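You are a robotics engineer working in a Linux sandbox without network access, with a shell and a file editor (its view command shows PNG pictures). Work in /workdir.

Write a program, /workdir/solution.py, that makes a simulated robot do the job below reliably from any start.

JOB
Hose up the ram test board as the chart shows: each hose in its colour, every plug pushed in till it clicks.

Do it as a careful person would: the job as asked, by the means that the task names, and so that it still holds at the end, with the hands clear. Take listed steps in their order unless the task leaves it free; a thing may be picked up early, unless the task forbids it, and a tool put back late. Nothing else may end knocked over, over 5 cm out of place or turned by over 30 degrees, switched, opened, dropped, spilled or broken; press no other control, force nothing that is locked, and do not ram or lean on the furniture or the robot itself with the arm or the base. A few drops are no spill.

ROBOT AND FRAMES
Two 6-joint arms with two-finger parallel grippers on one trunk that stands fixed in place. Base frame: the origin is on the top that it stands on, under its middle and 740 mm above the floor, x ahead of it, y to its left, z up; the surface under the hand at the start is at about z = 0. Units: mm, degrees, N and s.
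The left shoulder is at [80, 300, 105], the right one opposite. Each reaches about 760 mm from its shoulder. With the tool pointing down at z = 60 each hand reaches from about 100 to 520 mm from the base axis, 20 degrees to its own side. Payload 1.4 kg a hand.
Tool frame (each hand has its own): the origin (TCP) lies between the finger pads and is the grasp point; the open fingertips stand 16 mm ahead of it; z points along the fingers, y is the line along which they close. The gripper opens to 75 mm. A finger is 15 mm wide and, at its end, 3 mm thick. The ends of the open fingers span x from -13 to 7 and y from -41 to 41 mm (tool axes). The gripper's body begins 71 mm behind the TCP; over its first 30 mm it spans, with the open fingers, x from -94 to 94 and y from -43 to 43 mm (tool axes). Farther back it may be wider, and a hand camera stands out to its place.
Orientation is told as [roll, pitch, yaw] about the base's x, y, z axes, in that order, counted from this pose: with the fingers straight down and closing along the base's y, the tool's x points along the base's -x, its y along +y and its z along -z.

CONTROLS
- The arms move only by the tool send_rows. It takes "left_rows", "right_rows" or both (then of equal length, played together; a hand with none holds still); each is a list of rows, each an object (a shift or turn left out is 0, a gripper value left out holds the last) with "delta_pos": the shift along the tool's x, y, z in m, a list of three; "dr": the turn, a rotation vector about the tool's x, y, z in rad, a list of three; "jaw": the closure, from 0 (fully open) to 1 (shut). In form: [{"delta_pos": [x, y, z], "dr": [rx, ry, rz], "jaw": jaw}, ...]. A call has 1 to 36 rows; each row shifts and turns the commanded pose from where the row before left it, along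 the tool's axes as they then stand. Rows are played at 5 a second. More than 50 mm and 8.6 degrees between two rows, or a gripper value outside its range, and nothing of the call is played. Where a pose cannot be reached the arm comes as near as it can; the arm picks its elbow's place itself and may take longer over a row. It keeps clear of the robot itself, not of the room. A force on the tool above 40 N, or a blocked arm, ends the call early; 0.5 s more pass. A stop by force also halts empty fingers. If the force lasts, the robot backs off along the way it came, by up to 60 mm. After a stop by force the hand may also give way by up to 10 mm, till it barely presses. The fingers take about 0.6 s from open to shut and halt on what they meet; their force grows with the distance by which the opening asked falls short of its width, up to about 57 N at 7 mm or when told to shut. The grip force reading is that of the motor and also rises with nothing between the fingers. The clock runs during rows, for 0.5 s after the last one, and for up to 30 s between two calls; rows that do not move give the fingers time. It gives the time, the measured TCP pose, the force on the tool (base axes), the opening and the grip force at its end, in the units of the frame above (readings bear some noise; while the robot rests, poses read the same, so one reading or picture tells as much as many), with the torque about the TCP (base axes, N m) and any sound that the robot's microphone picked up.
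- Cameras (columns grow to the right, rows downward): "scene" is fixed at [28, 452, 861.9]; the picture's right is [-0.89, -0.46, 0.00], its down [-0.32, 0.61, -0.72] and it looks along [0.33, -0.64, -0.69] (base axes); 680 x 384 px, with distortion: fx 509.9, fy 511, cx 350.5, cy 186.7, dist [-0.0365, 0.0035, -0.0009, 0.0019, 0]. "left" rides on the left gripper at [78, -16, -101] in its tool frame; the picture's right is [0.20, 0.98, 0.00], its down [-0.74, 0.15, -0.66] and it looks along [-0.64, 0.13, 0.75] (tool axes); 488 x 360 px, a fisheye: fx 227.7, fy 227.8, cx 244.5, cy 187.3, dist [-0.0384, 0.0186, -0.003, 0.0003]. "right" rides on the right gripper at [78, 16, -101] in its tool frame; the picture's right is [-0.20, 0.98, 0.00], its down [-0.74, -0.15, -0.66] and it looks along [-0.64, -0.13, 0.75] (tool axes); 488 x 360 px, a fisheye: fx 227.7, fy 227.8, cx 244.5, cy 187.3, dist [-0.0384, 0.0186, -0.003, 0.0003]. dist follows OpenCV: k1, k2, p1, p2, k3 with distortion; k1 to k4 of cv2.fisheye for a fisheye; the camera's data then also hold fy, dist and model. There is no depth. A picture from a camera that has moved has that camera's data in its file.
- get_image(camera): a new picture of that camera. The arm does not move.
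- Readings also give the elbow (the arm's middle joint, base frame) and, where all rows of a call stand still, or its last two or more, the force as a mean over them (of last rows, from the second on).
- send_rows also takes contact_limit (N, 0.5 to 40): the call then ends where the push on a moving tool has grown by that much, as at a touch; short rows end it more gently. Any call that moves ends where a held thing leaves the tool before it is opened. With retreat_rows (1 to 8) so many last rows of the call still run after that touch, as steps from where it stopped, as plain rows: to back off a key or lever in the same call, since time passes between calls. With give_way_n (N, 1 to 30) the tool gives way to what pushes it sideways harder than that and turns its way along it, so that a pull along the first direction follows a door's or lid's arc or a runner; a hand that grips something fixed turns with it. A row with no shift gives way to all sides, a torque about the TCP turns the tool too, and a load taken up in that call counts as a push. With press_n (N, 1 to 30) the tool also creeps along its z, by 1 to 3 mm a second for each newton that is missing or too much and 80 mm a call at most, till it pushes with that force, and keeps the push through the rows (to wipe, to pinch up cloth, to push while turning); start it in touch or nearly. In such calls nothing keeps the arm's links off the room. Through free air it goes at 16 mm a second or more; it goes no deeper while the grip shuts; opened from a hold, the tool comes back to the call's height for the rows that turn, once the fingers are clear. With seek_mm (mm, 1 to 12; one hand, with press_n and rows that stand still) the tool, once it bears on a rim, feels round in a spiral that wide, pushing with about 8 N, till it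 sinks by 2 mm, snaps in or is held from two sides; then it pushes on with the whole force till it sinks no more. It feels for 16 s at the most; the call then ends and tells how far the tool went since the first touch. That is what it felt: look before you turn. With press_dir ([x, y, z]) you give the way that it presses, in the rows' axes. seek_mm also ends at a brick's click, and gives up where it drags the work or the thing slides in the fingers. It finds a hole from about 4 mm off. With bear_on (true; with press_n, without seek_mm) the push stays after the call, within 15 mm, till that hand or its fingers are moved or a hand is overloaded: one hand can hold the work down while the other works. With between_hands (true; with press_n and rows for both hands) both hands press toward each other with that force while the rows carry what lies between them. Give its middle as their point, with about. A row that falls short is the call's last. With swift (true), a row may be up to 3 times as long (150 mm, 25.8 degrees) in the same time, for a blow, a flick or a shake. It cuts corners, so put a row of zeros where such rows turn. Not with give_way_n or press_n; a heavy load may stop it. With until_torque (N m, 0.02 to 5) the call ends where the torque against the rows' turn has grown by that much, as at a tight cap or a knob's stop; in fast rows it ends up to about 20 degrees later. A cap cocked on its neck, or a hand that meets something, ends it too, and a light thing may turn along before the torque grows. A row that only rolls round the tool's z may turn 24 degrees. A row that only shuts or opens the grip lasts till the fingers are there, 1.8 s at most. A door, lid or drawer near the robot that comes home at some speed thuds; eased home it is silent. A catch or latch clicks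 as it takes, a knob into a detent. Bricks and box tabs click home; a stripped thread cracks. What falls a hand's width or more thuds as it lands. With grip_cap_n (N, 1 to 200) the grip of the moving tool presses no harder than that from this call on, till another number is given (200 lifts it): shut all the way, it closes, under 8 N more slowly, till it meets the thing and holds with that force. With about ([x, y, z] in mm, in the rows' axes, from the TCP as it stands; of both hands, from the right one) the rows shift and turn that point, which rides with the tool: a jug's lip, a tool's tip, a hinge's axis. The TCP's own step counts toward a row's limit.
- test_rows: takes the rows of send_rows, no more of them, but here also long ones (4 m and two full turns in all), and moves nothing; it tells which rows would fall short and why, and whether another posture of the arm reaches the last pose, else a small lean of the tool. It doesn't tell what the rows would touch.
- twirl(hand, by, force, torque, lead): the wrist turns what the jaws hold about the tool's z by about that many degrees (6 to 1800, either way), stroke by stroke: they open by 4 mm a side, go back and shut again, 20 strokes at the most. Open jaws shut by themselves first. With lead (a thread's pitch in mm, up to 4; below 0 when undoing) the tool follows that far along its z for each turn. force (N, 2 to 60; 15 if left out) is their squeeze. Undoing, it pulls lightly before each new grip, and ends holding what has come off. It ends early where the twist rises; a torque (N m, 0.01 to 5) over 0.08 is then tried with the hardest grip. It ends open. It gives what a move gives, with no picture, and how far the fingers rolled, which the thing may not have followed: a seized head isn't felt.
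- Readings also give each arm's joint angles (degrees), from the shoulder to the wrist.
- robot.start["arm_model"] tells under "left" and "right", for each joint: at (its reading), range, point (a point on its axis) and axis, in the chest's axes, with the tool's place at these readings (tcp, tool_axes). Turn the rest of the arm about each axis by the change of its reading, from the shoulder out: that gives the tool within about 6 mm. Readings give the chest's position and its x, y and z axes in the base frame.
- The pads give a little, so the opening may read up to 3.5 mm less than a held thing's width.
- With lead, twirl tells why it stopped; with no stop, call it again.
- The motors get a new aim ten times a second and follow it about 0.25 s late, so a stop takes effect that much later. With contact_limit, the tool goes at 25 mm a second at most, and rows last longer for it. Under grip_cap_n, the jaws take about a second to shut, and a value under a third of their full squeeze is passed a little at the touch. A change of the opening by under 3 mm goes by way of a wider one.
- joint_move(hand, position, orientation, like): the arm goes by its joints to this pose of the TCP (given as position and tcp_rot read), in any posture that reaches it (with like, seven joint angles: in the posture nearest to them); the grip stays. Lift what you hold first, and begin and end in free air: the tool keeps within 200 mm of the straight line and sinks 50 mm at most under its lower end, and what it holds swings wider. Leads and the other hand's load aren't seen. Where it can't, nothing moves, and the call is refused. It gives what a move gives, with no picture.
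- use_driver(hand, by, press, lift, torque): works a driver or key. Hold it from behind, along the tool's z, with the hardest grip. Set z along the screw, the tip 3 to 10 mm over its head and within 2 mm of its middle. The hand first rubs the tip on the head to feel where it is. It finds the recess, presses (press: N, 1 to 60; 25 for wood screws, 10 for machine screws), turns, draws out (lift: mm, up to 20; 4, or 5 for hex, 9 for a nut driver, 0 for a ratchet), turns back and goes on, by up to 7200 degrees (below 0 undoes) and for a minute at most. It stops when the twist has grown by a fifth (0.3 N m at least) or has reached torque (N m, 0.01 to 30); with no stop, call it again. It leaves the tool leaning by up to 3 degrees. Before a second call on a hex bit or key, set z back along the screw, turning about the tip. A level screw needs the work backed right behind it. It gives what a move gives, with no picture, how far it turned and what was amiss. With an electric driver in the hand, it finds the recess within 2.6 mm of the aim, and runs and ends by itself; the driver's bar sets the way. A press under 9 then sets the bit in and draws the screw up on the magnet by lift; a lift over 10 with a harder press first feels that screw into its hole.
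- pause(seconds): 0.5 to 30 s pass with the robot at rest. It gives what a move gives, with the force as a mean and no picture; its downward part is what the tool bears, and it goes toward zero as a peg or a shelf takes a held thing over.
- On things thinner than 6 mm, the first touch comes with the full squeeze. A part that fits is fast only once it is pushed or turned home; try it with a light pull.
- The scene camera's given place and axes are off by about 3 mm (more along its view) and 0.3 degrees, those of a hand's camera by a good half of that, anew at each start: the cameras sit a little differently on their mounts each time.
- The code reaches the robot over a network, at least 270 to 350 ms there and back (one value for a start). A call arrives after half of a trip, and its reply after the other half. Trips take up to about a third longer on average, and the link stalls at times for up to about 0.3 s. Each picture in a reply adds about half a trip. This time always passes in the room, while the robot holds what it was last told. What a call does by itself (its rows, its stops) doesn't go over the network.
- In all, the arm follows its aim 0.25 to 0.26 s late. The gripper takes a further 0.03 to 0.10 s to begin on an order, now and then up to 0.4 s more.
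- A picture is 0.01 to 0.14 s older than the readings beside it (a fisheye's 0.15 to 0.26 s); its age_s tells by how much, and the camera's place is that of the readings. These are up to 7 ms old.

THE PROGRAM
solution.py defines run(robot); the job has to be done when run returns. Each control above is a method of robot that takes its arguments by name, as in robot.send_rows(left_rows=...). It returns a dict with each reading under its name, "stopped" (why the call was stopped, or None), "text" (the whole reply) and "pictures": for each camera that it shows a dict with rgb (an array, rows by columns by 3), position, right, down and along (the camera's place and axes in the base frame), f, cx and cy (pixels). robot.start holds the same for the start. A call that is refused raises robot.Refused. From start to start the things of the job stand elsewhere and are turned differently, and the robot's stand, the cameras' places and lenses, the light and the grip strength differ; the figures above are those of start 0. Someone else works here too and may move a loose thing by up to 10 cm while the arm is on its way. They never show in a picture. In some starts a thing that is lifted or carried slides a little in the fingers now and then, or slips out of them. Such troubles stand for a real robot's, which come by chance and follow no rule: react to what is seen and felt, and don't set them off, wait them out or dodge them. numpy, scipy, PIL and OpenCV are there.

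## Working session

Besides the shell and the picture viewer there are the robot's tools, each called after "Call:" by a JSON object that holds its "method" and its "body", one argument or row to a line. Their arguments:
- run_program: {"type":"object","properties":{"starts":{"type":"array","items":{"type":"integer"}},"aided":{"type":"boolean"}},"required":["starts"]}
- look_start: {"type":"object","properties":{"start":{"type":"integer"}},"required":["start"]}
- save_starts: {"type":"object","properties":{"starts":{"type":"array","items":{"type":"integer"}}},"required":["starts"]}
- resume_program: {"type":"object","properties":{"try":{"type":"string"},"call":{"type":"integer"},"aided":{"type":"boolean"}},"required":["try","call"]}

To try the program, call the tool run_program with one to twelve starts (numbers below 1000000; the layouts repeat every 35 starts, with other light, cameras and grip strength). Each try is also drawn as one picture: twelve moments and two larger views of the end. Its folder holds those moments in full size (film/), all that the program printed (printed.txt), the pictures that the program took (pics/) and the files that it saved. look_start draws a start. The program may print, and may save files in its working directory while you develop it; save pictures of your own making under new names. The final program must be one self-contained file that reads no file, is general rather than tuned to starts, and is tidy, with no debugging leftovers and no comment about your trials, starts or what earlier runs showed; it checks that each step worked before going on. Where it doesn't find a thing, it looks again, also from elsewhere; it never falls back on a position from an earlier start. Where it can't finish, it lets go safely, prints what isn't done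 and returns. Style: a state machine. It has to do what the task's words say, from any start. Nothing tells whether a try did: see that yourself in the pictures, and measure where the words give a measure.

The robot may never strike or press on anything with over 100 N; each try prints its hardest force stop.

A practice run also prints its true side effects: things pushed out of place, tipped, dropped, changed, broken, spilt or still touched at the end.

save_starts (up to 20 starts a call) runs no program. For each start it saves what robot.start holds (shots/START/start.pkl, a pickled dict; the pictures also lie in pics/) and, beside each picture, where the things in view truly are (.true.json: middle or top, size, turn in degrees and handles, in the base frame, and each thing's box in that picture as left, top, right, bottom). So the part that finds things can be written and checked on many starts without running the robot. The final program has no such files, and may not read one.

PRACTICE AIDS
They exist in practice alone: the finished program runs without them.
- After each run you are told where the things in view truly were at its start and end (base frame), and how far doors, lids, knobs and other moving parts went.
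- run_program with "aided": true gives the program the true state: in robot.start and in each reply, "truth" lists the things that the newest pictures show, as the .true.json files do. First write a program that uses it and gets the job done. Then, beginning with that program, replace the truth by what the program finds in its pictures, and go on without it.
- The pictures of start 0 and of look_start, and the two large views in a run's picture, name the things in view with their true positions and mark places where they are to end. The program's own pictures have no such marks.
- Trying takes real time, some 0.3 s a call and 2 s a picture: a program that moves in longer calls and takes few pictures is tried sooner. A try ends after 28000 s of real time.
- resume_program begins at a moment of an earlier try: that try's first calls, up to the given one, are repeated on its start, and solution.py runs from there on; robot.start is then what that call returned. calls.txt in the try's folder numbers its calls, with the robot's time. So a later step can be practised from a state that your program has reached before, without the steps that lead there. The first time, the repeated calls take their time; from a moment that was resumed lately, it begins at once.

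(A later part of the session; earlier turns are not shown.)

```bash
cd /workdir && grep -n "PLAN" runs/020_start104/log.txt | cut -c1-150; awk '/PLAN \[.NOSE2.\]/{f=1} f' runs/020_start104/log.txt | grep -v -E "exact|twist|held|inspect" | cut -c1-250 | head -75
```

```text
4:[39 135] PLAN ['TAIL2', 'TAIL1', 'NOSE1', 'OUT', 'NOSE2'] ['right TAIL2 hd 75 c 3.3', 'left A2 hd -65 c 0.4']
28:[91 328] PLAN ['TAIL1', 'NOSE1', 'OUT', 'NOSE2'] ['left TAIL1 hd -75 c 0.6', 'right A1 hd 10 c 2.2']
44:[132 506] PLAN ['TAIL1', 'NOSE1', 'OUT', 'NOSE2'] ['left TAIL1 hd -75 c 0.6', 'right A1 hd 10 c 2.3']
67:[178 703] PLAN ['NOSE1', 'OUT', 'NOSE2'] ['right NOSE1 hd 10 c 3.7', 'left B1 hd -15 c 3.2']
101:[220 904] PLAN ['NOSE1', 'OUT', 'NOSE2'] ['right NOSE1 hd 10 c 3.7', 'left B1 hd -15 c 3.4']
110:[240 993] PLAN ['NOSE1', 'OUT', 'NOSE2'] ['right NOSE1 hd 10 c 3.7', 'left B1 hd -15 c 3.4']
128:[278 1145] PLAN ['OUT', 'NOSE2'] ['left OUT hd -110 c 0.0', 'right P hd 20 c 7.6']
152:[325 1338] PLAN ['NOSE2'] ['right NOSE2 hd 65 c 1.4', 'left B2 hd -40 c 16.0']
168:[367 1508] PLAN ['NOSE2'] ['right NOSE2 hd 65 c 1.4', 'left B2 hd -40 c 16.9']
215:[471 1913] PLAN ['NOSE2'] ['right NOSE2 hd 65 c 1.4', 'left B2 hd -40 c 16.8']
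224:[489 1995] PLAN ['NOSE2'] ['right NOSE2 hd 65 c 1.4', 'left B2 hd -40 c 16.0']
271:[590 2401] PLAN ['NOSE2'] ['right NOSE2 hd 65 c 1.4', 'left B2 hd -40 c 15.7']
280:[609 2498] PLAN ['NOSE2'] ['right NOSE2 hd 65 c 1.4', 'left B2 hd -40 c 16.0']
[325 1338] PLAN ['NOSE2'] ['right NOSE2 hd 65 c 1.4', 'left B2 hd -40 c 16.0']
[336 1388] STATE pick ('orange', 'NOSE2', 'B2') [] 
[340 1401]   found [ 301.8 -340.3    4.7] off [-0.8 -0.1 -2.8] hd 176 tilt 79 scores [0.84, 0.93] truth orang [3.2 1.3 3.3] tilt 91 yaw -97.0
[346 1423]   take right op 12.1 hd -7 slant -80 at [-5.3  0.   9.3] tipz -1.3 crowd 0.22
[348 1431] STATE hand_over ('orange', 'NOSE2', 'B2') ['right'] 
[356 1467]   found [283.2 117.4  81.9] off [-12.8 -37.9  -5.5] hd 12 tilt 2 scores [0.86, 0.67] truth orang [-0.2  1.6  2.1] tilt 2 yaw -41.0
[356 1467]   approach cost 5.6 clear -4 bulge 6 slant 55 tight 0.00
[362 1487]   take left op 15.0 hd -98 slant 56 at [-4.3  0.   7.9] tipz 75.4 crowd 0.67
[362 1487] STATE let_go ('orange', 'NOSE2', 'B2') ['left', 'right'] 
[367 1508] PLAN ['NOSE2'] ['right NOSE2 hd 65 c 1.4', 'left B2 hd -40 c 16.9']
[367 1508] STATE hand_over ('orange', 'NOSE2', 'B2') ['left'] 
[374 1542]   found [ 277.8 -308.1   86.8] off [-31.8   9.3   6.2] hd -127 tilt 7 scores [0.8, 0.71] truth orang [0.2 0.1 2.2] tilt 10 yaw 154.0
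[374 1542]   NO CHOICE approach 46 [1.26, 1.28, 1.07] right [-51. -42. 150.  55.  30. -68.] tcp [ 252. -322.   91.] slack 25; crowd 1.28 hose 0.29 cramp 1.28
[374 1542] STATE hand_over ('orange', 'NOSE2', 'B2') ['left'] 
[381 1571]   found [ 333.7 -283.7   86.1] off [-1.2 -2.7 -1.2] hd -29 tilt 4 scores [0.94, 0.83] truth orang [2.3 1.7 4.9] tilt 10 yaw 176.0
[381 1571]   approach cost 4.4 clear -2 bulge 22 slant 61 tight 0.00
[388 1594]   take right op 14.9 hd 56 slant 61 at [-5.8  0.   7.1] tipz 78.4 crowd 0.43
[388 1594] STATE plug_first ('orange', 'NOSE2', 'B2') ['left', 'right'] 
[388 1594]   wait at [127.  -73.7 110.4] axis [-0.2 -0.   1. ] tension 0.00 hard 8@15 right [-18. -22. 148.  41.  30. -75.] tcp [ 285. -236.   60.] slack 27; hard 9@0 left [ 53.  33.  60.  41.  86. -18.] tcp [ 403. -143.  174.] slack 40; crowd 0.00 h
[395 1617]   PORT NOSE2 right hd 65 slant 61 hover [0.6 0.2 6.8] lean [ 0.3 -0.6] op 14.9  truth [1.3 0.2 3.2] z 72.0 tilt 9 | right [-17. -23. 145.  44.  30. -74.] tcp [ 290. -235.   79.] slack 28; crowd 0.00 hose 0.00 cramp -1.47
[396 1626]    felt 9 [-3.1  0.9 -5. ] lean [ 1.7 -1. ] op 14.9 
[398 1630]    push 14 [-3.4 -0.2 -7.3] lean [ 1. -0.] op 14.9  truth [ 2.  -0.   3.4] z 58.0 tilt 8
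[399 1639]    push 18 [-2.8 -0.2 -9. ] lean [0.5 0. ] op 14.9 snap
[401 1644] STATE plug_second ('orange', 'NOSE2', 'B2') ['left'] NOSE2
[411 1689]   PORT B2 left hd -76 slant 56 hover [14.2 -0.1 23.9] lean [-8.  0.] op 14.9  truth [ 0.1 -0.9  2.3] z 90.0 tilt 5 | hard -4@8 soft -25@36 left [ 79.  25. 106.  -7.  93.   2.] tcp [ 180. -216.   52.] slack 69; crowd 2.62 hose 0.00 cramp -1
[412 1698]    felt 9 [11.5 -4.3 10.6] lean [-7.3  0.3] op 14.9 
[414 1703]    push 14 [19.8 -6.3  4.2] lean [-6.8 -0.1] op 14.9  truth [-0.3 -1.1  2. ] z 70.0 tilt 4
[416 1711]    push 18 [17.2 -6.3 -0.5] lean [-6.  -0.2] op 14.9  truth [ 0.  -0.7  2.6] z 66.0 tilt 3
[421 1724]   PORT B2 left hd -78 slant 56 hover [ 5.7 -6.4 10.2] lean [-6.1  1.2] op 14.9  truth [-0.9 -3.   0.9] z 75.0 tilt 4 | hard 1@43 soft -27@47 left [ 78.  24. 107. -11.  93.   2.] tcp [ 188. -226.   73.] slack 68; crowd 0.94 hose 0.00 cramp 
[422 1733]    felt 9 [ 9.3 -4.   6. ] lean [-7.3  0.9] op 14.9 
[424 1737]    push 14 [12.8 -2.5  4.4] lean [-7.6  0.1] op 14.9  truth [-0.5 -2.   0.8] z 69.0 tilt 5
[426 1746]    push 18 [14.3 -3.1  2.7] lean [-7.4 -0.1] op 14.9  truth [-1.1 -1.6  0.5] z 67.0 tilt 5
[431 1759]   PORT B2 left hd -77 slant 56 hover [ 0.4 -3.3 13.7] lean [1.4 0.8] op 14.9  truth [-0.8 -2.4  1.3] z 79.0 tilt 3 | hard 11@5 soft -22@34 left [79. 26. 97.  5. 93.  2.] tcp [ 184. -221.   70.] slack 77; crowd 0.65 hose 0.00 cramp -2.86
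[432 1767]    felt 9 [ 1.9 -2.4  4.8] lean [1.3 0.6] op 14.9 
[434 1772]    push 14 [ 4.8 -0.5  2. ] lean [1.5 0.1] op 14.9  truth [-1.5 -1.8  1. ] z 67.0 tilt 4
[436 1781]    push 18 [ 5.2 -2.4 -0.2] lean [1.6 0.1] op 14.9  truth [-0.4 -2.2  2.2] z 66.0 tilt 4
[441 1793]   PORT B2 left hd -77 slant 56 hover [ 3.9 -3.3 12.6] lean [-2.2  0.7] op 14.9  truth [-1.  -2.8  1.5] z 78.0 tilt 1 | hard 11@43 soft -24@33 left [ 79.  25. 102.  -2.  93.   2.] tcp [ 184. -223.   73.] slack 73; crowd 0.66 hose 0.00 cramp
[443 1810]    felt 14 [ 2.9 -5.2  2.9] lean [-2.   0.8] op 14.9 
[445 1815]    push 14 [ 4.2 -6.1  0.9] lean [-2.3  0.3] op 14.9  truth [-1.9 -1.9  1.1] z 66.0 tilt 0
[447 1823]    push 18 [ 3.9 -7.3  0.5] lean [-2.2  0.4] op 14.9  truth [-0.8 -1.8  0.5] z 65.0 tilt 0
[452 1836]   PORT B2 left hd -77 slant 56 hover [12.  -3.2 16.9] lean [-10.6   0.7] op 14.9  truth [-0.8 -2.1  1.5] z 82.0 tilt 9 | hard 1@43 soft -29@47 left [ 79.  24. 110. -17.  93.   2.] tcp [ 186. -226.   65.] slack 65; crowd 0.93 hose 0.00 cram
[454 1852]    felt 12 [14.7 -3.4 10.7] lean [-11.2   0.3] op 14.9 
[456 1857]    push 14 [19.  -3.7  5.8] lean [-11.   -0.3] op 14.9  truth [-0.7 -2.   1.6] z 71.0 tilt 9
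[458 1866]    push 18 [19.6 -2.2  5.1] lean [-11.   -0.5] op 14.9  truth [-1.1 -2.6  1.3] z 70.0 tilt 10
[463 1879]   PORT B2 left hd -77 slant 56 hover [-3.1 -2.6 12.3] lean [4.6 0.9] op 14.9  truth [-1.2 -1.5  1.8] z 78.0 tilt 6 | hard 11@5 soft -22@33 left [78. 27. 93. 11. 93.  2.] tcp [ 184. -221.   71.] slack 73; crowd 0.65 hose 0.00 cramp -2.93
[465 1896]    felt 12 [-2.1 -3.7  2.1] lean [4.5 0.6] op 14.9 
[467 1900]    push 14 [ 0.5 -3.7  0.8] lean [4.5 0.4] op 15.0  truth [-1.1 -2.1  1.3] z 66.0 tilt 6
[469 1909]    push 18 [ 1.5 -4.5  0.2] lean [4.4 0.4] op 14.9  truth [-1.1 -1.5  0.8] z 65.0 tilt 7
[471 1913]   SETBACK plug_second the plug does not go into B2 line [1716, 2046, 1676] ['g', 'push_in']
[471 1913] STATE unplug ('orange', 'NOSE2', 'B2') ['left'] NOSE2
[471 1913] PLAN ['NOSE2'] ['right NOSE2 hd 65 c 1.4', 'left B2 hd -40 c 16.8']
[471 1913]   wait at [131.7  -1.9  99.8] axis [-0.1 -0.1  1. ] tension 0.00 hard 8@0 right [-17. -23. 148.  41.  30. -75.] tcp [ 286. -236.   61.] slack 27; left [ 46.  29.  66.  53.  51. -39.] tcp [ 350. -105.  164.] slack 35; crowd 0.54 hose 0.54 c
[477 1946]   found [ 289.  -228.9   53.6] off [-0.3 -1.  -0.4] hd -64 tilt 4 scores [0.95, 0.91] truth orang [1.  0.9 2.4] tilt 3 yaw -174.0
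[477 1946]   approach cost 0.4 clear 16 bulge 18 slant 61 tight 0.00
[484 1972]   take right op 14.9 hd 56 slant 61 at [-4.9  0.   7. ] tipz 46.4 crowd 0.16
[485 1976]    call send_rows  {'heard': 'pop'}
[485 1976] STATE let_go ('orange', 'NOSE2', 'B2') ['left', 'right'] 
[489 1995] PLAN ['NOSE2'] ['right NOSE2 hd 65 c 1.4', 'left B2 hd -40 c 16.0']
[489 1995] STATE hand_over ('orange', 'NOSE2', 'B2') ['right'] 
[496 2027]   found [302.5 200.6 143. ] off [-29.3 -31.2  53.8] hd 67 tilt 56 scores [0.92, 0.83] truth orang [-0.5  0.4  2. ] tilt 55 yaw -60.0
[496 2027]   approach cost 7.6 clear -5 bulge 71 slant 55 tight 0.00
[496 2027] STATE hand_over ('orange', 'NOSE2', 'B2') ['right'] 
[503 2058]   found [319.  132.6 158.3] off [ 0.   0.4 -1.6] hd 61 tilt 59 scores [0.81, 0.9] truth orang [-1.   0.4  2.7] tilt 55 yaw -65.0
[503 2058]   approach cost 2.3 clear 3 bulge 74 slant 55 tight 0.17
[509 2081]   take left op 13.0 hd -48 slant 55 at [-5.6  0.   8.3] tipz 154.5 crowd 0.52
[509 2081] STATE plug_first ('orange', 'NOSE2', 'B2') ['left', 'right'] 
[509 2081]   wait at [146.1 -46.9 114.2] axis [0.  0.4 0.9] tension 0.05 hard 9@0 right [-18. -23. 148.  41.  30. -75.] tcp [ 286. -236.   61.] slack 27; left [ 45.   9. 111.  -8.  61. -34.] tcp [382. -99. 171.] slack 59; crowd 0.05 hose 0.05 cramp -
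[516 2104]   PORT NOSE2 right hd 65 slant 61 hover [0.9 1.5 6.1] lean [ 0.3 -0.7] op 14.6  truth [ 0.5 -0.3  2.9] z 71.0 tilt 2 | right [-17. -24. 145.  44.  30. -74.] tcp [ 290. -235.   79.] slack 28; crowd 0.00 hose 0.00 cramp -1.47
[517 2112]    felt 9 [-1.5  0.2 -4.3] lean [ 1.1 -0.3] op 14.2 
[518 2117]    push 14 [-1.9 -0.8 -8.8] lean [1.1 0.6] op 14.1 snap
[520 2121] STATE plug_second ('orange', 'NOSE2', 'B2') ['left'] NOSE2
[521 2126]    tight way plug_second 44/90 ends 0.05 0.63 left [78. 25. 55. 45. 89. -1.] tcp [ 177. -224.  269.] slack 35; crowd 0.84 hose 0.84 cramp -2.78
[530 2178]   PORT B2 left hd -81 slant 55 hover [10.   0.4 18.8] lean [-5.9 -0.4] op 12.9  truth [ 0.4 -1.8  2.3] z 85.0 tilt 6 | hard -4@43 soft -28@47 left [ 78.  25. 105.  -5.  88.  -1.] tcp [ 181. -218.   59.] slack 70; crowd 1.41 hose 0.00 cramp
[531 2186]    felt 9 [ 8.1 -3.2  6.8] lean [-5.2 -0.2] op 12.9 
[533 2191]    push 14 [14.5 -1.7  4.8] lean [-5.7 -1. ] op 12.9  truth [-0.5 -1.2  2.4] z 71.0 tilt 6
```

```bash
cd /workdir && grep -E "PLAN|STATE|SETBACK|PORT|found|take|CUT|call" runs/020_start133/log.txt | cut -c1-190 | awk 'NR>4' | grep -v -E "STATE (plug_first|plug_second)" | sed -n '1,200p' | awk '/PLAN \[.NOSE2.\]/{f=1} f || /SETBACK|PLAN/' | head -90
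```

```text
[89 325] PLAN ['TAIL1', 'NOSE1', 'OUT', 'NOSE2'] ['right TAIL1 hd -25 c 5.8', 'left A1 hd -70 c 0.4']
[128 486] PLAN ['TAIL1', 'NOSE1', 'OUT', 'NOSE2'] ['right TAIL1 hd -25 c 5.9', 'left A1 hd -65 c 0.4']
[167 647]   SETBACK plug_first a pose is out of reach line [1704, 2046, 1683, 886] ['g', 'push_in', 'move']
[178 693] PLAN ['NOSE1', 'OUT', 'NOSE2'] ['right NOSE1 hd 10 c 3.7', 'left B1 hd -25 c 4.4']
[227 888] PLAN ['OUT', 'NOSE2'] ['left OUT hd -100 c 0.0', 'right P hd 10 c 4.7']
[242 946]   SETBACK pick the fingers did not shut on the plug alone line [1517, 1951, 1504] ['take', 'take']
[291 1136] PLAN ['NOSE2'] ['right NOSE2 hd 55 c 2.8', 'left B2 hd -80 c 19.5']
[299 1174] STATE pick ('orange', 'NOSE2', 'B2') [] 
[303 1186]   found [  -1.  -466.1    8.8] off [ 0.9 -0.   1.3] hd 11 tilt 93 scores [0.91, 0.92] truth orang [-2.   1.1 -1.8] tilt 90 yaw -78.0
[310 1211]   take right op 12.4 hd -169 slant -88 at [-4.3  0.  10.4] tipz 1.6 crowd 0.00
[312 1218] STATE hand_over ('orange', 'NOSE2', 'B2') ['right'] 
[320 1262]   found [288.8 143.5 120.1] off [-40.1  -6.    3.7] hd -44 tilt 6 scores [0.79, 0.8] truth orang [-0.8  1.5  0.9] tilt 6 yaw 139.0
[326 1285]   take left op 14.8 hd 11 slant 55 at [-4.6  0.   6.8] tipz 112.7 crowd 0.70
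[326 1285] STATE let_go ('orange', 'NOSE2', 'B2') ['left', 'right'] 
[333 1337] PLAN ['NOSE2'] ['right NOSE2 hd 55 c 2.8', 'left B2 hd -80 c 19.5']
[333 1337] STATE hand_over ('orange', 'NOSE2', 'B2') ['left'] 
[347 1410]   found [256.8 -16.3 204. ] off [ -35.8 -109.7   80.8] hd 126 tilt 35 scores [0.73, 0.45] truth orang [  1.2 -16.7  13. ] tilt 83 yaw 115.0
[347 1410] STATE hand_over ('orange', 'NOSE2', 'B2') ['left'] 
[354 1449]   found [325.6 105.1 148.8] off [10.  -6.8  4.6] hd 120 tilt 81 scores [0.93, 0.77] truth orang [-0.6 -2.1  4.2] tilt 83 yaw 145.0
[354 1449]   take right op 45.1 hd -247 
[354 1449]   SETBACK hand_over there is no free way for the arm line [1626, 1951, 1484, 1099, 1882, 1094] ['take', 'take', 'travel', 'route', 'route']
[354 1449] STATE hand_over ('orange', 'NOSE2', 'B2') ['left'] 
[365 1498]   found [312.8 -33.2 212.6] off [ -10.3 -109.2   64.2] hd 171 tilt 57 scores [0.81, 0.47] truth orang [-1.8 -4.8  4.4] tilt 80 yaw 178.0
[367 1508]   take right op 45.1 hd -253 
[367 1508]   SETBACK hand_over the orange plug has moved line [1626, 1951, 1493] ['take', 'take']
[367 1508] STATE hand_over ('orange', 'NOSE2', 'B2') ['left'] 
[374 1542]   found [273.8 -10.1 194.6] off [-10.1 -97.   61.5] hd -175 tilt 49 scores [0.86, 0.49] truth orang [ 1.2 -5.9  3.4] tilt 81 yaw -168.0
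[377 1555]   take right op 45.1 hd -243 
[377 1555]   SETBACK hand_over the orange plug has moved line [1626, 1951, 1493] ['take', 'take']
[377 1555] STATE hand_over ('orange', 'NOSE2', 'B2') ['left'] 
[388 1605]   found [273.1 -16.1 171. ] off [-44.4 -81.9  57.8] hd 123 tilt 81 scores [0.9, 0.71] truth orang [-1.1  0.1  3. ] tilt 79 yaw 173.0
[399 1645]   take right op 40.0 hd -263 
[399 1645]   SETBACK hand_over the fingers did not shut on the plug alone line [1626, 1951, 1504] ['take', 'take']
[399 1645] STATE hand_over ('orange', 'NOSE2', 'B2') ['left'] 
[399 1645]   SETBACK hand_over there is no free way for the arm line [1609, 1118, 1099, 1882, 1094] ['rest', 'travel', 'route', 'route']
[399 1645] STATE hand_over ('orange', 'NOSE2', 'B2') ['left'] 
[411 1715]   SETBACK hand_over the orange plug is not where it was expected line [1615, 2046, 1937, 1471] ['g', 'inspect', 'inspect']
[411 1715] STATE lift_clear ('orange', 'NOSE2', 'B2') ['left'] 
[413 1728] STATE hand_over ('orange', 'NOSE2', 'B2') ['left'] 
[420 1760]   found [298.5 134.4 131.8] off [50.3 24.8 52.9] hd -6 tilt 67 scores [0.72, 0.88] truth orang [-1.5  4.6  1.2] tilt 68 yaw 13.0
[426 1780]   take right op 11.8 hd 29 slant 62 at [-2.2  0.  10.1] tipz 132.8 crowd 0.64
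[426 1780] STATE let_go ('orange', 'NOSE2', 'B2') ['left', 'right'] 
[430 1798] PLAN ['NOSE2'] ['right NOSE2 hd 55 c 2.8', 'left B2 hd -80 c 19.5']
[430 1798] STATE hand_over ('orange', 'NOSE2', 'B2') ['right'] 
[437 1831]   found [437.7  79.6 100.7] off [ 79.6 -45.   36.4] hd -63 tilt 58 scores [0.87, 0.76] truth orang [-1.7  1.4  2.3] tilt 58 yaw -114.0
[437 1831] STATE hand_over ('orange', 'NOSE2', 'B2') ['right'] 
[444 1868]   found [415.3 128.6 170. ] off [-1.9 -1.8 -0.4] hd -118 tilt 56 scores [0.96, 0.96] truth orang [-2.3  2.4  3. ] tilt 58 yaw -165.0
[452 1903]   take left op 14.2 hd -2 slant 55 at [-6.1  0.   8.2] tipz 165.8 crowd 0.44
[460 1932]   PORT NOSE2 right hd 50 slant 62 hover [ 0.4 -0.   6.8] lean [ 0.2 -0.3] op 11.7  truth [ 6.7  0.2 -0.8] z 68.0 tilt 4 | right [-30. -29. 147.  44.  30. -69.] tcp [ 284. -285.   
[470 1966]   PORT NOSE2 right hd 50 slant 62 hover [4.1 0.9 5.5] lean [-5.  -0.6] op 11.7  truth [ 5.7  0.1 -0.4] z 67.0 tilt 3 | right [-33. -28. 150.  42.  24. -72.] tcp [ 284. -284.   82.
[479 1997]   PORT NOSE2 right hd 50 slant 62 hover [-3.6 -0.3  6.2] lean [ 4.1 -0.1] op 11.7  truth [ 5.1  0.8 -1.1] z 67.0 tilt 13 | right [-27. -30. 146.  45.  35. -67.] tcp [ 283. -287.  
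[489 2031]   PORT NOSE2 right hd 49 slant 62 hover [-5.4  1.2 -1.3] lean [ 4.5 -2.1] op 10.9  truth [ 6.7  0.1 -1.6] z 59.0 tilt 9 | soft 14@38 right [-27. -30. 146.  42.  31. -64.] tcp [ 29
[490 2036]    call send_rows stopped in row 15 (right hand): the held thing left the tool; the commanded pose is now th {}
[490 2036]   SETBACK plug_first the plug has slipped from the right hand line [1704, 2046, 1670, 1653, 1967, 928, 921, 2024, 985, 961] ['g', 'push_in', 'clicks', 'feel', 'feel', 'bear', 'pla
[490 2036] STATE hand_over ('orange', 'NOSE2', 'B2') ['left'] 
[501 2086]   found [264.   46.5 182. ] off [ -8.3 -29.2  46. ] hd 164 tilt 68 scores [0.81, 0.85] truth orang [ 0.  -0.5  3. ] tilt 71 yaw -151.0
[511 2116]   take right op 40.0 hd 58 
[511 2116]   SETBACK hand_over the fingers did not shut on the plug alone line [1626, 1951, 1504] ['take', 'take']
[511 2116] STATE hand_over ('orange', 'NOSE2', 'B2') ['left'] 
[518 2159]   found [268.7  90.1 113.6] off [-21.  -28.3  45.1] hd 151 tilt 67 scores [0.77, 0.78] truth orang [1.3 0.9 1.4] tilt 70 yaw -163.0
[529 2194]   take right op 40.4 hd 75 
[529 2194]   SETBACK hand_over the fingers did not shut on the plug alone line [1626, 1951, 1504] ['take', 'take']
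[529 2194] STATE hand_over ('orange', 'NOSE2', 'B2') ['left'] 
[541 2253]   found [285.8  94.6 141.1] off [-23.6  -4.1  50.3] hd -161 tilt 44 scores [0.83, 0.36] truth orang [  5.2 -11.6   3.9] tilt 70 yaw -177.0
[551 2279]   take right op 39.9 hd -207 
[551 2279]   SETBACK hand_over the fingers did not shut on the plug alone line [1626, 1951, 1504] ['take', 'take']
[551 2279] STATE hand_over ('orange', 'NOSE2', 'B2') ['left'] 
[563 2335]   found [306.5  65.5 181.4] off [ 43.8 -13.1  65.4] hd -55 tilt 59 scores [0.86, 0.89] truth orang [-4.5 -0.5  4.6] tilt 59 yaw -15.0
[563 2335] STATE hand_over ('orange', 'NOSE2', 'B2') ['left'] 
[567 2363]   SETBACK hand_over there is no free way for the arm line [1615, 2046, 1937, 1461, 1146, 1099, 1882, 1094] ['g', 'inspect', 'inspect', 'view', 'travel', 'route', 'route']
[567 2363] STATE lift_clear ('orange', 'NOSE2', 'B2') ['left'] 
[568 2380] STATE hand_over ('orange', 'NOSE2', 'B2') ['left'] 
[575 2425]   found [268.3 117.9 214.3] off [48.8 -3.8 69.4] hd -24 tilt 59 scores [0.82, 0.91] truth orang [-2.3 -0.9  2.7] tilt 59 yaw 1.0
[580 2443]   take right op 15.0 hd 31 slant 61 at [-5.4  0.   8.4] tipz 210.1 crowd 0.41
[580 2443] STATE let_go ('orange', 'NOSE2', 'B2') ['left', 'right'] 
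[584 2460] PLAN ['NOSE2'] ['right NOSE2 hd 55 c 2.8', 'left B2 hd -80 c 19.5']
[584 2460] STATE hand_over ('orange', 'NOSE2', 'B2') ['right'] 
[591 2492]   found [323.5  23.9 114.7] off [ 47.  -65.5  12.2] hd -67 tilt 44 scores [0.76, 0.69] truth orang [-3.5  3.1  2.3] tilt 42 yaw -66.0
[591 2492] STATE hand_over ('orange', 'NOSE2', 'B2') ['right'] 
```

```bash
cd /workdir && grep -h -A6 "NO ROUTE" runs/020_start168/log.txt | cut -c1-200 | head -30; grep -h -B1 -A3 "PORT B2" runs/020_start{147,168}/log.txt | cut -c1-200
```

```text
[135 517] NO ROUTE from right [147.   6. 128.  82. 142. -40.] tcp [ 24. -98. 133.] slack 6; crowd 0.50 hose 0.11 cramp 0.50 
   to right [-35. -26. 127.  35.  90.   0.] tcp [ 305. -472.  146.] slack 48; crowd 0.00 hose 0.00 cramp -1.98
[135 517]    edge 96 arm -8@47 soft 1@23 right [ 61. -20. 138.  51. 124. -18.] tcp [ 241. -199.   81.] slack 37; crowd 2.55 hose 0.15 cramp 1.08
[135 517]    edge 18 right [-27. -47. 148.  18. 105.   4.] tcp [ 283. -456.  143.] slack 27; crowd 0.00 hose 0.00 cramp -0.55
[135 517]   SETBACK hand_over there is no free way for the arm line [1609, 1118, 1099, 1882, 1094] ['rest', 'travel', 'route', 'route']
[135 517] STATE hand_over ('blue', 'TAIL1', 'A1') ['left'] 
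[135 517] NO ROUTE from right [147.   6. 128.  82. 142. -40.] tcp [ 24. -98. 133.] slack 6; crowd 0.50 hose 0.11 cramp 0.50 
   to right [-37. -28. 123.  35.  90.   0.] tcp [ 308. -482.  185.] slack 52; crowd 0.00 hose 0.00 cramp -2.69
[135 517]    edge 95 hard -19@0 arm -8@48 soft 9@43 right [ 62. -15. 135.  49.  99. -22.] tcp [ 195. -149.   46.] slack 39; crowd 10.49 hose 0.14 cramp 0.66
[135 517]    edge 18 right [-23. -36. 143.  17.  56.  -4.] tcp [ 352. -324.  147.] slack 32; crowd 0.00 hose 0.00 cramp -1.20
[135 517]   SETBACK hand_over there is no free way for the arm line [1609, 1118, 1099, 1882, 1094] ['rest', 'travel', 'route', 'route']
[135 517] STATE hand_over ('blue', 'TAIL1', 'A1') ['left'] 
[135 517] NO ROUTE from right [147.   6. 128.  82. 142. -40.] tcp [ 24. -98. 133.] slack 6; crowd 0.50 hose 0.11 cramp 0.50 
   to right [-32. -38. 128.  39.  90.   0.] tcp [ 288. -439.  180.] slack 47; crowd 0.00 hose 0.00 cramp -1.09
[135 517]    edge 22 right [147.   6. 128.  82. 142. -40.] tcp [ 24. -98. 133.] slack 6; crowd 0.50 hose 0.11 cramp 0.50
[135 517]    edge 102 arm 3@47 soft 15@42 right [ 67. -33. 139.  59. 102. -41.] tcp [ 186. -180.   84.] slack 29; crowd 2.12 hose 0.13 cramp 0.12
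[135 517]    edge 21 right [-61. -47. 147.  21.  70.  -2.] tcp [ 236. -500.  143.] slack 28; crowd 0.00 hose 0.00 cramp -0.05
[135 517]   SETBACK hand_over there is no free way for the arm line [1609, 1118, 1099, 1882, 1094] ['rest', 'travel', 'route', 'route']
[135 517] STATE hand_over ('blue', 'TAIL1', 'A1') ['left'] 
[135 517] NO ROUTE from right [147.   6. 128.  82. 142. -40.] tcp [ 24. -98. 133.] slack 6; crowd 0.50 hose 0.11 cramp 0.50 
   to right [-31. -23. 131.  42.  90.   0.] tcp [ 281. -432.   97.] slack 44; crowd 0.00 hose 0.00 cramp -0.42
[135 517]    edge 23 right [147.   6. 128.  82. 142. -40.] tcp [ 24. -98. 133.] slack 6; crowd 0.50 hose 0.11 cramp 0.50
[135 517]    edge 99 arm 4@47 soft -1@42 right [ 62. -31. 142.  44. 110. -34.] tcp [ 227. -165.   83.] slack 33; crowd 2.07 hose 0.00 cramp 0.28
[135 517]    edge 14 right [-23. -34. 145.  23.  77. -12.] tcp [ 320. -382.   91.] slack 30; crowd 0.00 hose 0.00 cramp -0.18
[135 517]   SETBACK hand_over there is no free way for the arm line [1609, 1118, 1099, 1882, 1094] ['rest', 'travel', 'route', 'route']
[135 517] STATE hand_over ('blue', 'TAIL1', 'A1') ['left'] 
[135 517] NO ROUTE from right [147.   6. 128.  82. 142. -40.] tcp [ 24. -98. 133.] slack 6; crowd 0.50 hose 0.11 cramp 0.50 
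   to right [-34. -35. 121.  44.  90.   0.] tcp [ 286. -449.  204.] slack 44; crowd 0.00 hose 0.00 cramp -1.70
[135 517]    edge 85 arm -22@47 soft -19@20 right [ 66. -27. 128.  68. 126. -43.] tcp [ 240. -208.  154.] slack 20; crowd 3.12 hose 0.60 cramp -1.24
[135 517]    edge 24 right [ -3. -56. 129.  55. 112. -45.] tcp [ 229. -403.  221.] slack 32; crowd 0.00 hose 0.00 cramp -0.01
[469 1949] STATE plug_second ('orange', 'NOSE2', 'B2') ['left'] NOSE2
[478 1989]   PORT B2 left hd -79 slant 55 hover [12.4  5.5 21.2] lean [-7.8 -1.2] op 15.0  truth [1.3 1.6 1. ] z 86.0 tilt 5 | hard -4@5 soft -30@36 left [ 77.  25. 106.  -5.  87.  -2.] tcp [ 172. -20
[479 1998]    felt 9 [ 3.9 10.9  4.2] lean [-5.5 -1.7] op 14.5 
[481 2003]    push 14 [ 2.4 12.9  2.7] lean [-4.8  0. ] op 14.5  truth [1.6 2.7 2.4] z 69.0 tilt 2
[483 2011]    push 18 [-0.6  9.3 -0.7] lean [-4.2 -0.1] op 14.5  truth [0.8 3.9 1.7] z 65.0 tilt 3
[488 2024]   PORT B2 left hd -80 slant 55 hover [ 6.8 -0.3  7.8] lean [-6.2 -0.3] op 14.4  truth [0.2 2.3 1.3] z 73.0 tilt 2 | hard 4@43 soft -29@36 left [ 77.  24. 106. -10.  87.  -2.] tcp [ 175. -22
[489 2033]    felt 9 [7.8 1.7 4.6] lean [-7.1 -0.6] op 14.4 
[491 2038]    push 14 [11.1  3.3  6.5] lean [-7.7 -0.4] op 14.4  truth [0.4 3.1 1.7] z 72.0 tilt 3
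[493 2047]    push 18 [10.1  4.3  4.5] lean [-7.3 -0.7] op 14.4  truth [0.5 3.3 0.7] z 69.0 tilt 3
[498 2060]   PORT B2 left hd -80 slant 55 hover [-3.8 -0.2  6.7] lean [4.2 0.2] op 14.7  truth [0.7 1.2 0.4] z 71.0 tilt 10 | soft -28@33 left [77. 27. 93.  9. 87. -2.] tcp [ 177. -222.   84.] slack 7
[499 2068]    felt 9 [ 1.2 -0.  -2.4] lean [3.3 0.2] op 14.7 
[501 2073]    push 14 [ 1.4 -0.2 -6. ] lean [3.7 0.7] op 14.7  truth [0.9 2.  0.1] z 58.0 tilt 8
[502 2082]    push 18 [ 0.   0.3 -8.2] lean [ 4.4 -0. ] op 14.2 snap
--
[409 1680] STATE plug_second ('orange', 'NOSE2', 'B2') ['left'] NOSE2
[419 1722]   PORT B2 left hd -81 slant 55 hover [ 4.5 -0.7  8. ] lean [-2.4  0.3] op 14.4  truth [ 3.  -2.2 -0. ] z 72.0 tilt 2 | hard 8@43 soft -24@33 left [78. 34. 87.  4. 88. -1.] tcp [ 180. -269. 
[420 1730]    felt 9 [ 3.1 -0.5 -0.3] lean [-2.2  0.3] op 14.4 
[422 1735]    push 14 [ 5.6 -2.1  3.5] lean [-2.9  0.2] op 14.6  truth [2.2 0.2 0.6] z 68.0 tilt 2
[424 1744]    push 18 [ 6.3 -0.1  0.9] lean [-3.   0.1] op 14.3  truth [ 2.6 -2.   0.1] z 65.0 tilt 3
[429 1756]   PORT B2 left hd -81 slant 55 hover [ 7.8 -0.6 10.1] lean [-6.9  0.1] op 14.2  truth [ 2.5 -1.4  0. ] z 74.0 tilt 5 | hard 0@43 soft -29@36 left [78. 33. 93. -5. 88. -1.] tcp [ 181. -272. 
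[430 1764]    felt 9 [ 5.6  1.2 -0. ] lean [-6.4  0.1] op 13.9 
[432 1769]    push 14 [7.8 0.3 1.6] lean [-7.3  0.2] op 13.8  truth [ 3.  -0.4  0.6] z 66.0 tilt 6
[434 1778]    push 18 [8.1 1.6 0.9] lean [-7.4  0. ] op 13.6  truth [ 3.7 -1.8  0.3] z 65.0 tilt 6
[439 1790]   PORT B2 left hd -80 slant 55 hover [-2.9 -0.2  6.1] lean [3.7 0.1] op 13.4  truth [ 3.4 -0.9 -1. ] z 69.0 tilt 7 | hard 14@5 soft -30@33 left [78. 36. 79. 14. 89. -1.] tcp [ 178. -270.   
[440 1799]    felt 9 [-3.  -0.1 -1.7] lean [3.4 0.2] op 13.3 
[442 1804]    push 14 [-3.  -3.2 -5.7] lean [3.4 0.2] op 13.3  truth [ 3.6  2.1 -0.3] z 58.0 tilt 6
[443 1812]    push 18 [-3.9 -1.3 -7.2] lean [3.7 0.3] op 13.1 snap
```

```bash
cd /workdir; ls; wc -l lib/*.py exp/00_dev.py; cat mk.sh mk_all.sh
```

```text
calib.pkl
dev.py
ed.py
exp
groups.pkl
groups2.pkl
hv.py
hw.py
k0.py
k1.py
k2.py
k3.py
lib
mk.sh
mk_all.sh
mock.py
mock_extra.py
mont.py
obs13.pkl
pics
ports0.py
q.py
q10.py
q11.py
q12.py
q13.py
q14.py
q15.py
q16.py
q17.py
q18.py
q19.py
q2.py
q20.py
q21.py
q22.py
q23.py
q24.py
q25.py
q26.py
q27.py
q28.py
q3.py
q30.py
q31.py
q32.py
q33.py
q34.py
q35.py
q36.py
q37.py
q38.py
q39.py
q4.py
q40.py
q41.py
q42.py
q43.py
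q44.py
q45.py
q46.py
q47.py
q48.py
q5.py
q50.py
q51.py
q52.py
q53.py
q54.py
q55.py
q56.py
q6.py
q7.py
q8.py
q9.py
runs
shots
snap.py
solution.py
src
st.py
st2.py
start0
t1.py
t2.py
t3.py
t4.py
t5.py
t6.py
t7.py
t8.py
t9.py
topview.py
view
   246 lib/10_geometry.py
   143 lib/20_survey.py
   189 lib/30_room.py
   198 lib/35_plugs.py
   371 lib/40_rig.py
    69 lib/60_plan.py
   613 lib/70_job.py
     4 lib/90_main.py
   200 exp/00_dev.py
  2033 total
#!/bin/bash
cd /workdir; cat lib/*.py exp/00_dev.py exp/$1.py > solution.py; python3 -c "import ast;ast.parse(open('solution.py').read())"
#!/bin/bash
cd /workdir; echo "$@" | tr ' ' '\n' | OMP_NUM_THREADS=1 OPENBLAS_NUM_THREADS=1 xargs -P2 -I{} sh -c 'python3 mock.py {} > /tmp/mock{}.out 2>&1'
for s in "$@"; do echo "$s: $(grep -h 'hoses known' /tmp/mock$s.out) $(grep -E 'STATE' /tmp/mock_start$s/log.txt | grep -v -E 'calibrate|find_board' | awk '{print $4}' | sed 's/hand_over/H/;s/pick/p/;s/plug_first/1/;s/plug_second/2/;s/let_go/LG/;s/lift_clear/LC/;s/lay_down/LD/;s/finish/F/;s/unplug/UP/;s/retake/RT/;s/check/C/' | tr -d '\n') $(tail -1 /tmp/mock_start$s/log.txt)"; grep SETBACK /tmp/mock_start$s/log.txt | cut -d' ' -f5- | cut -c1-110| sort | uniq -c; done
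```

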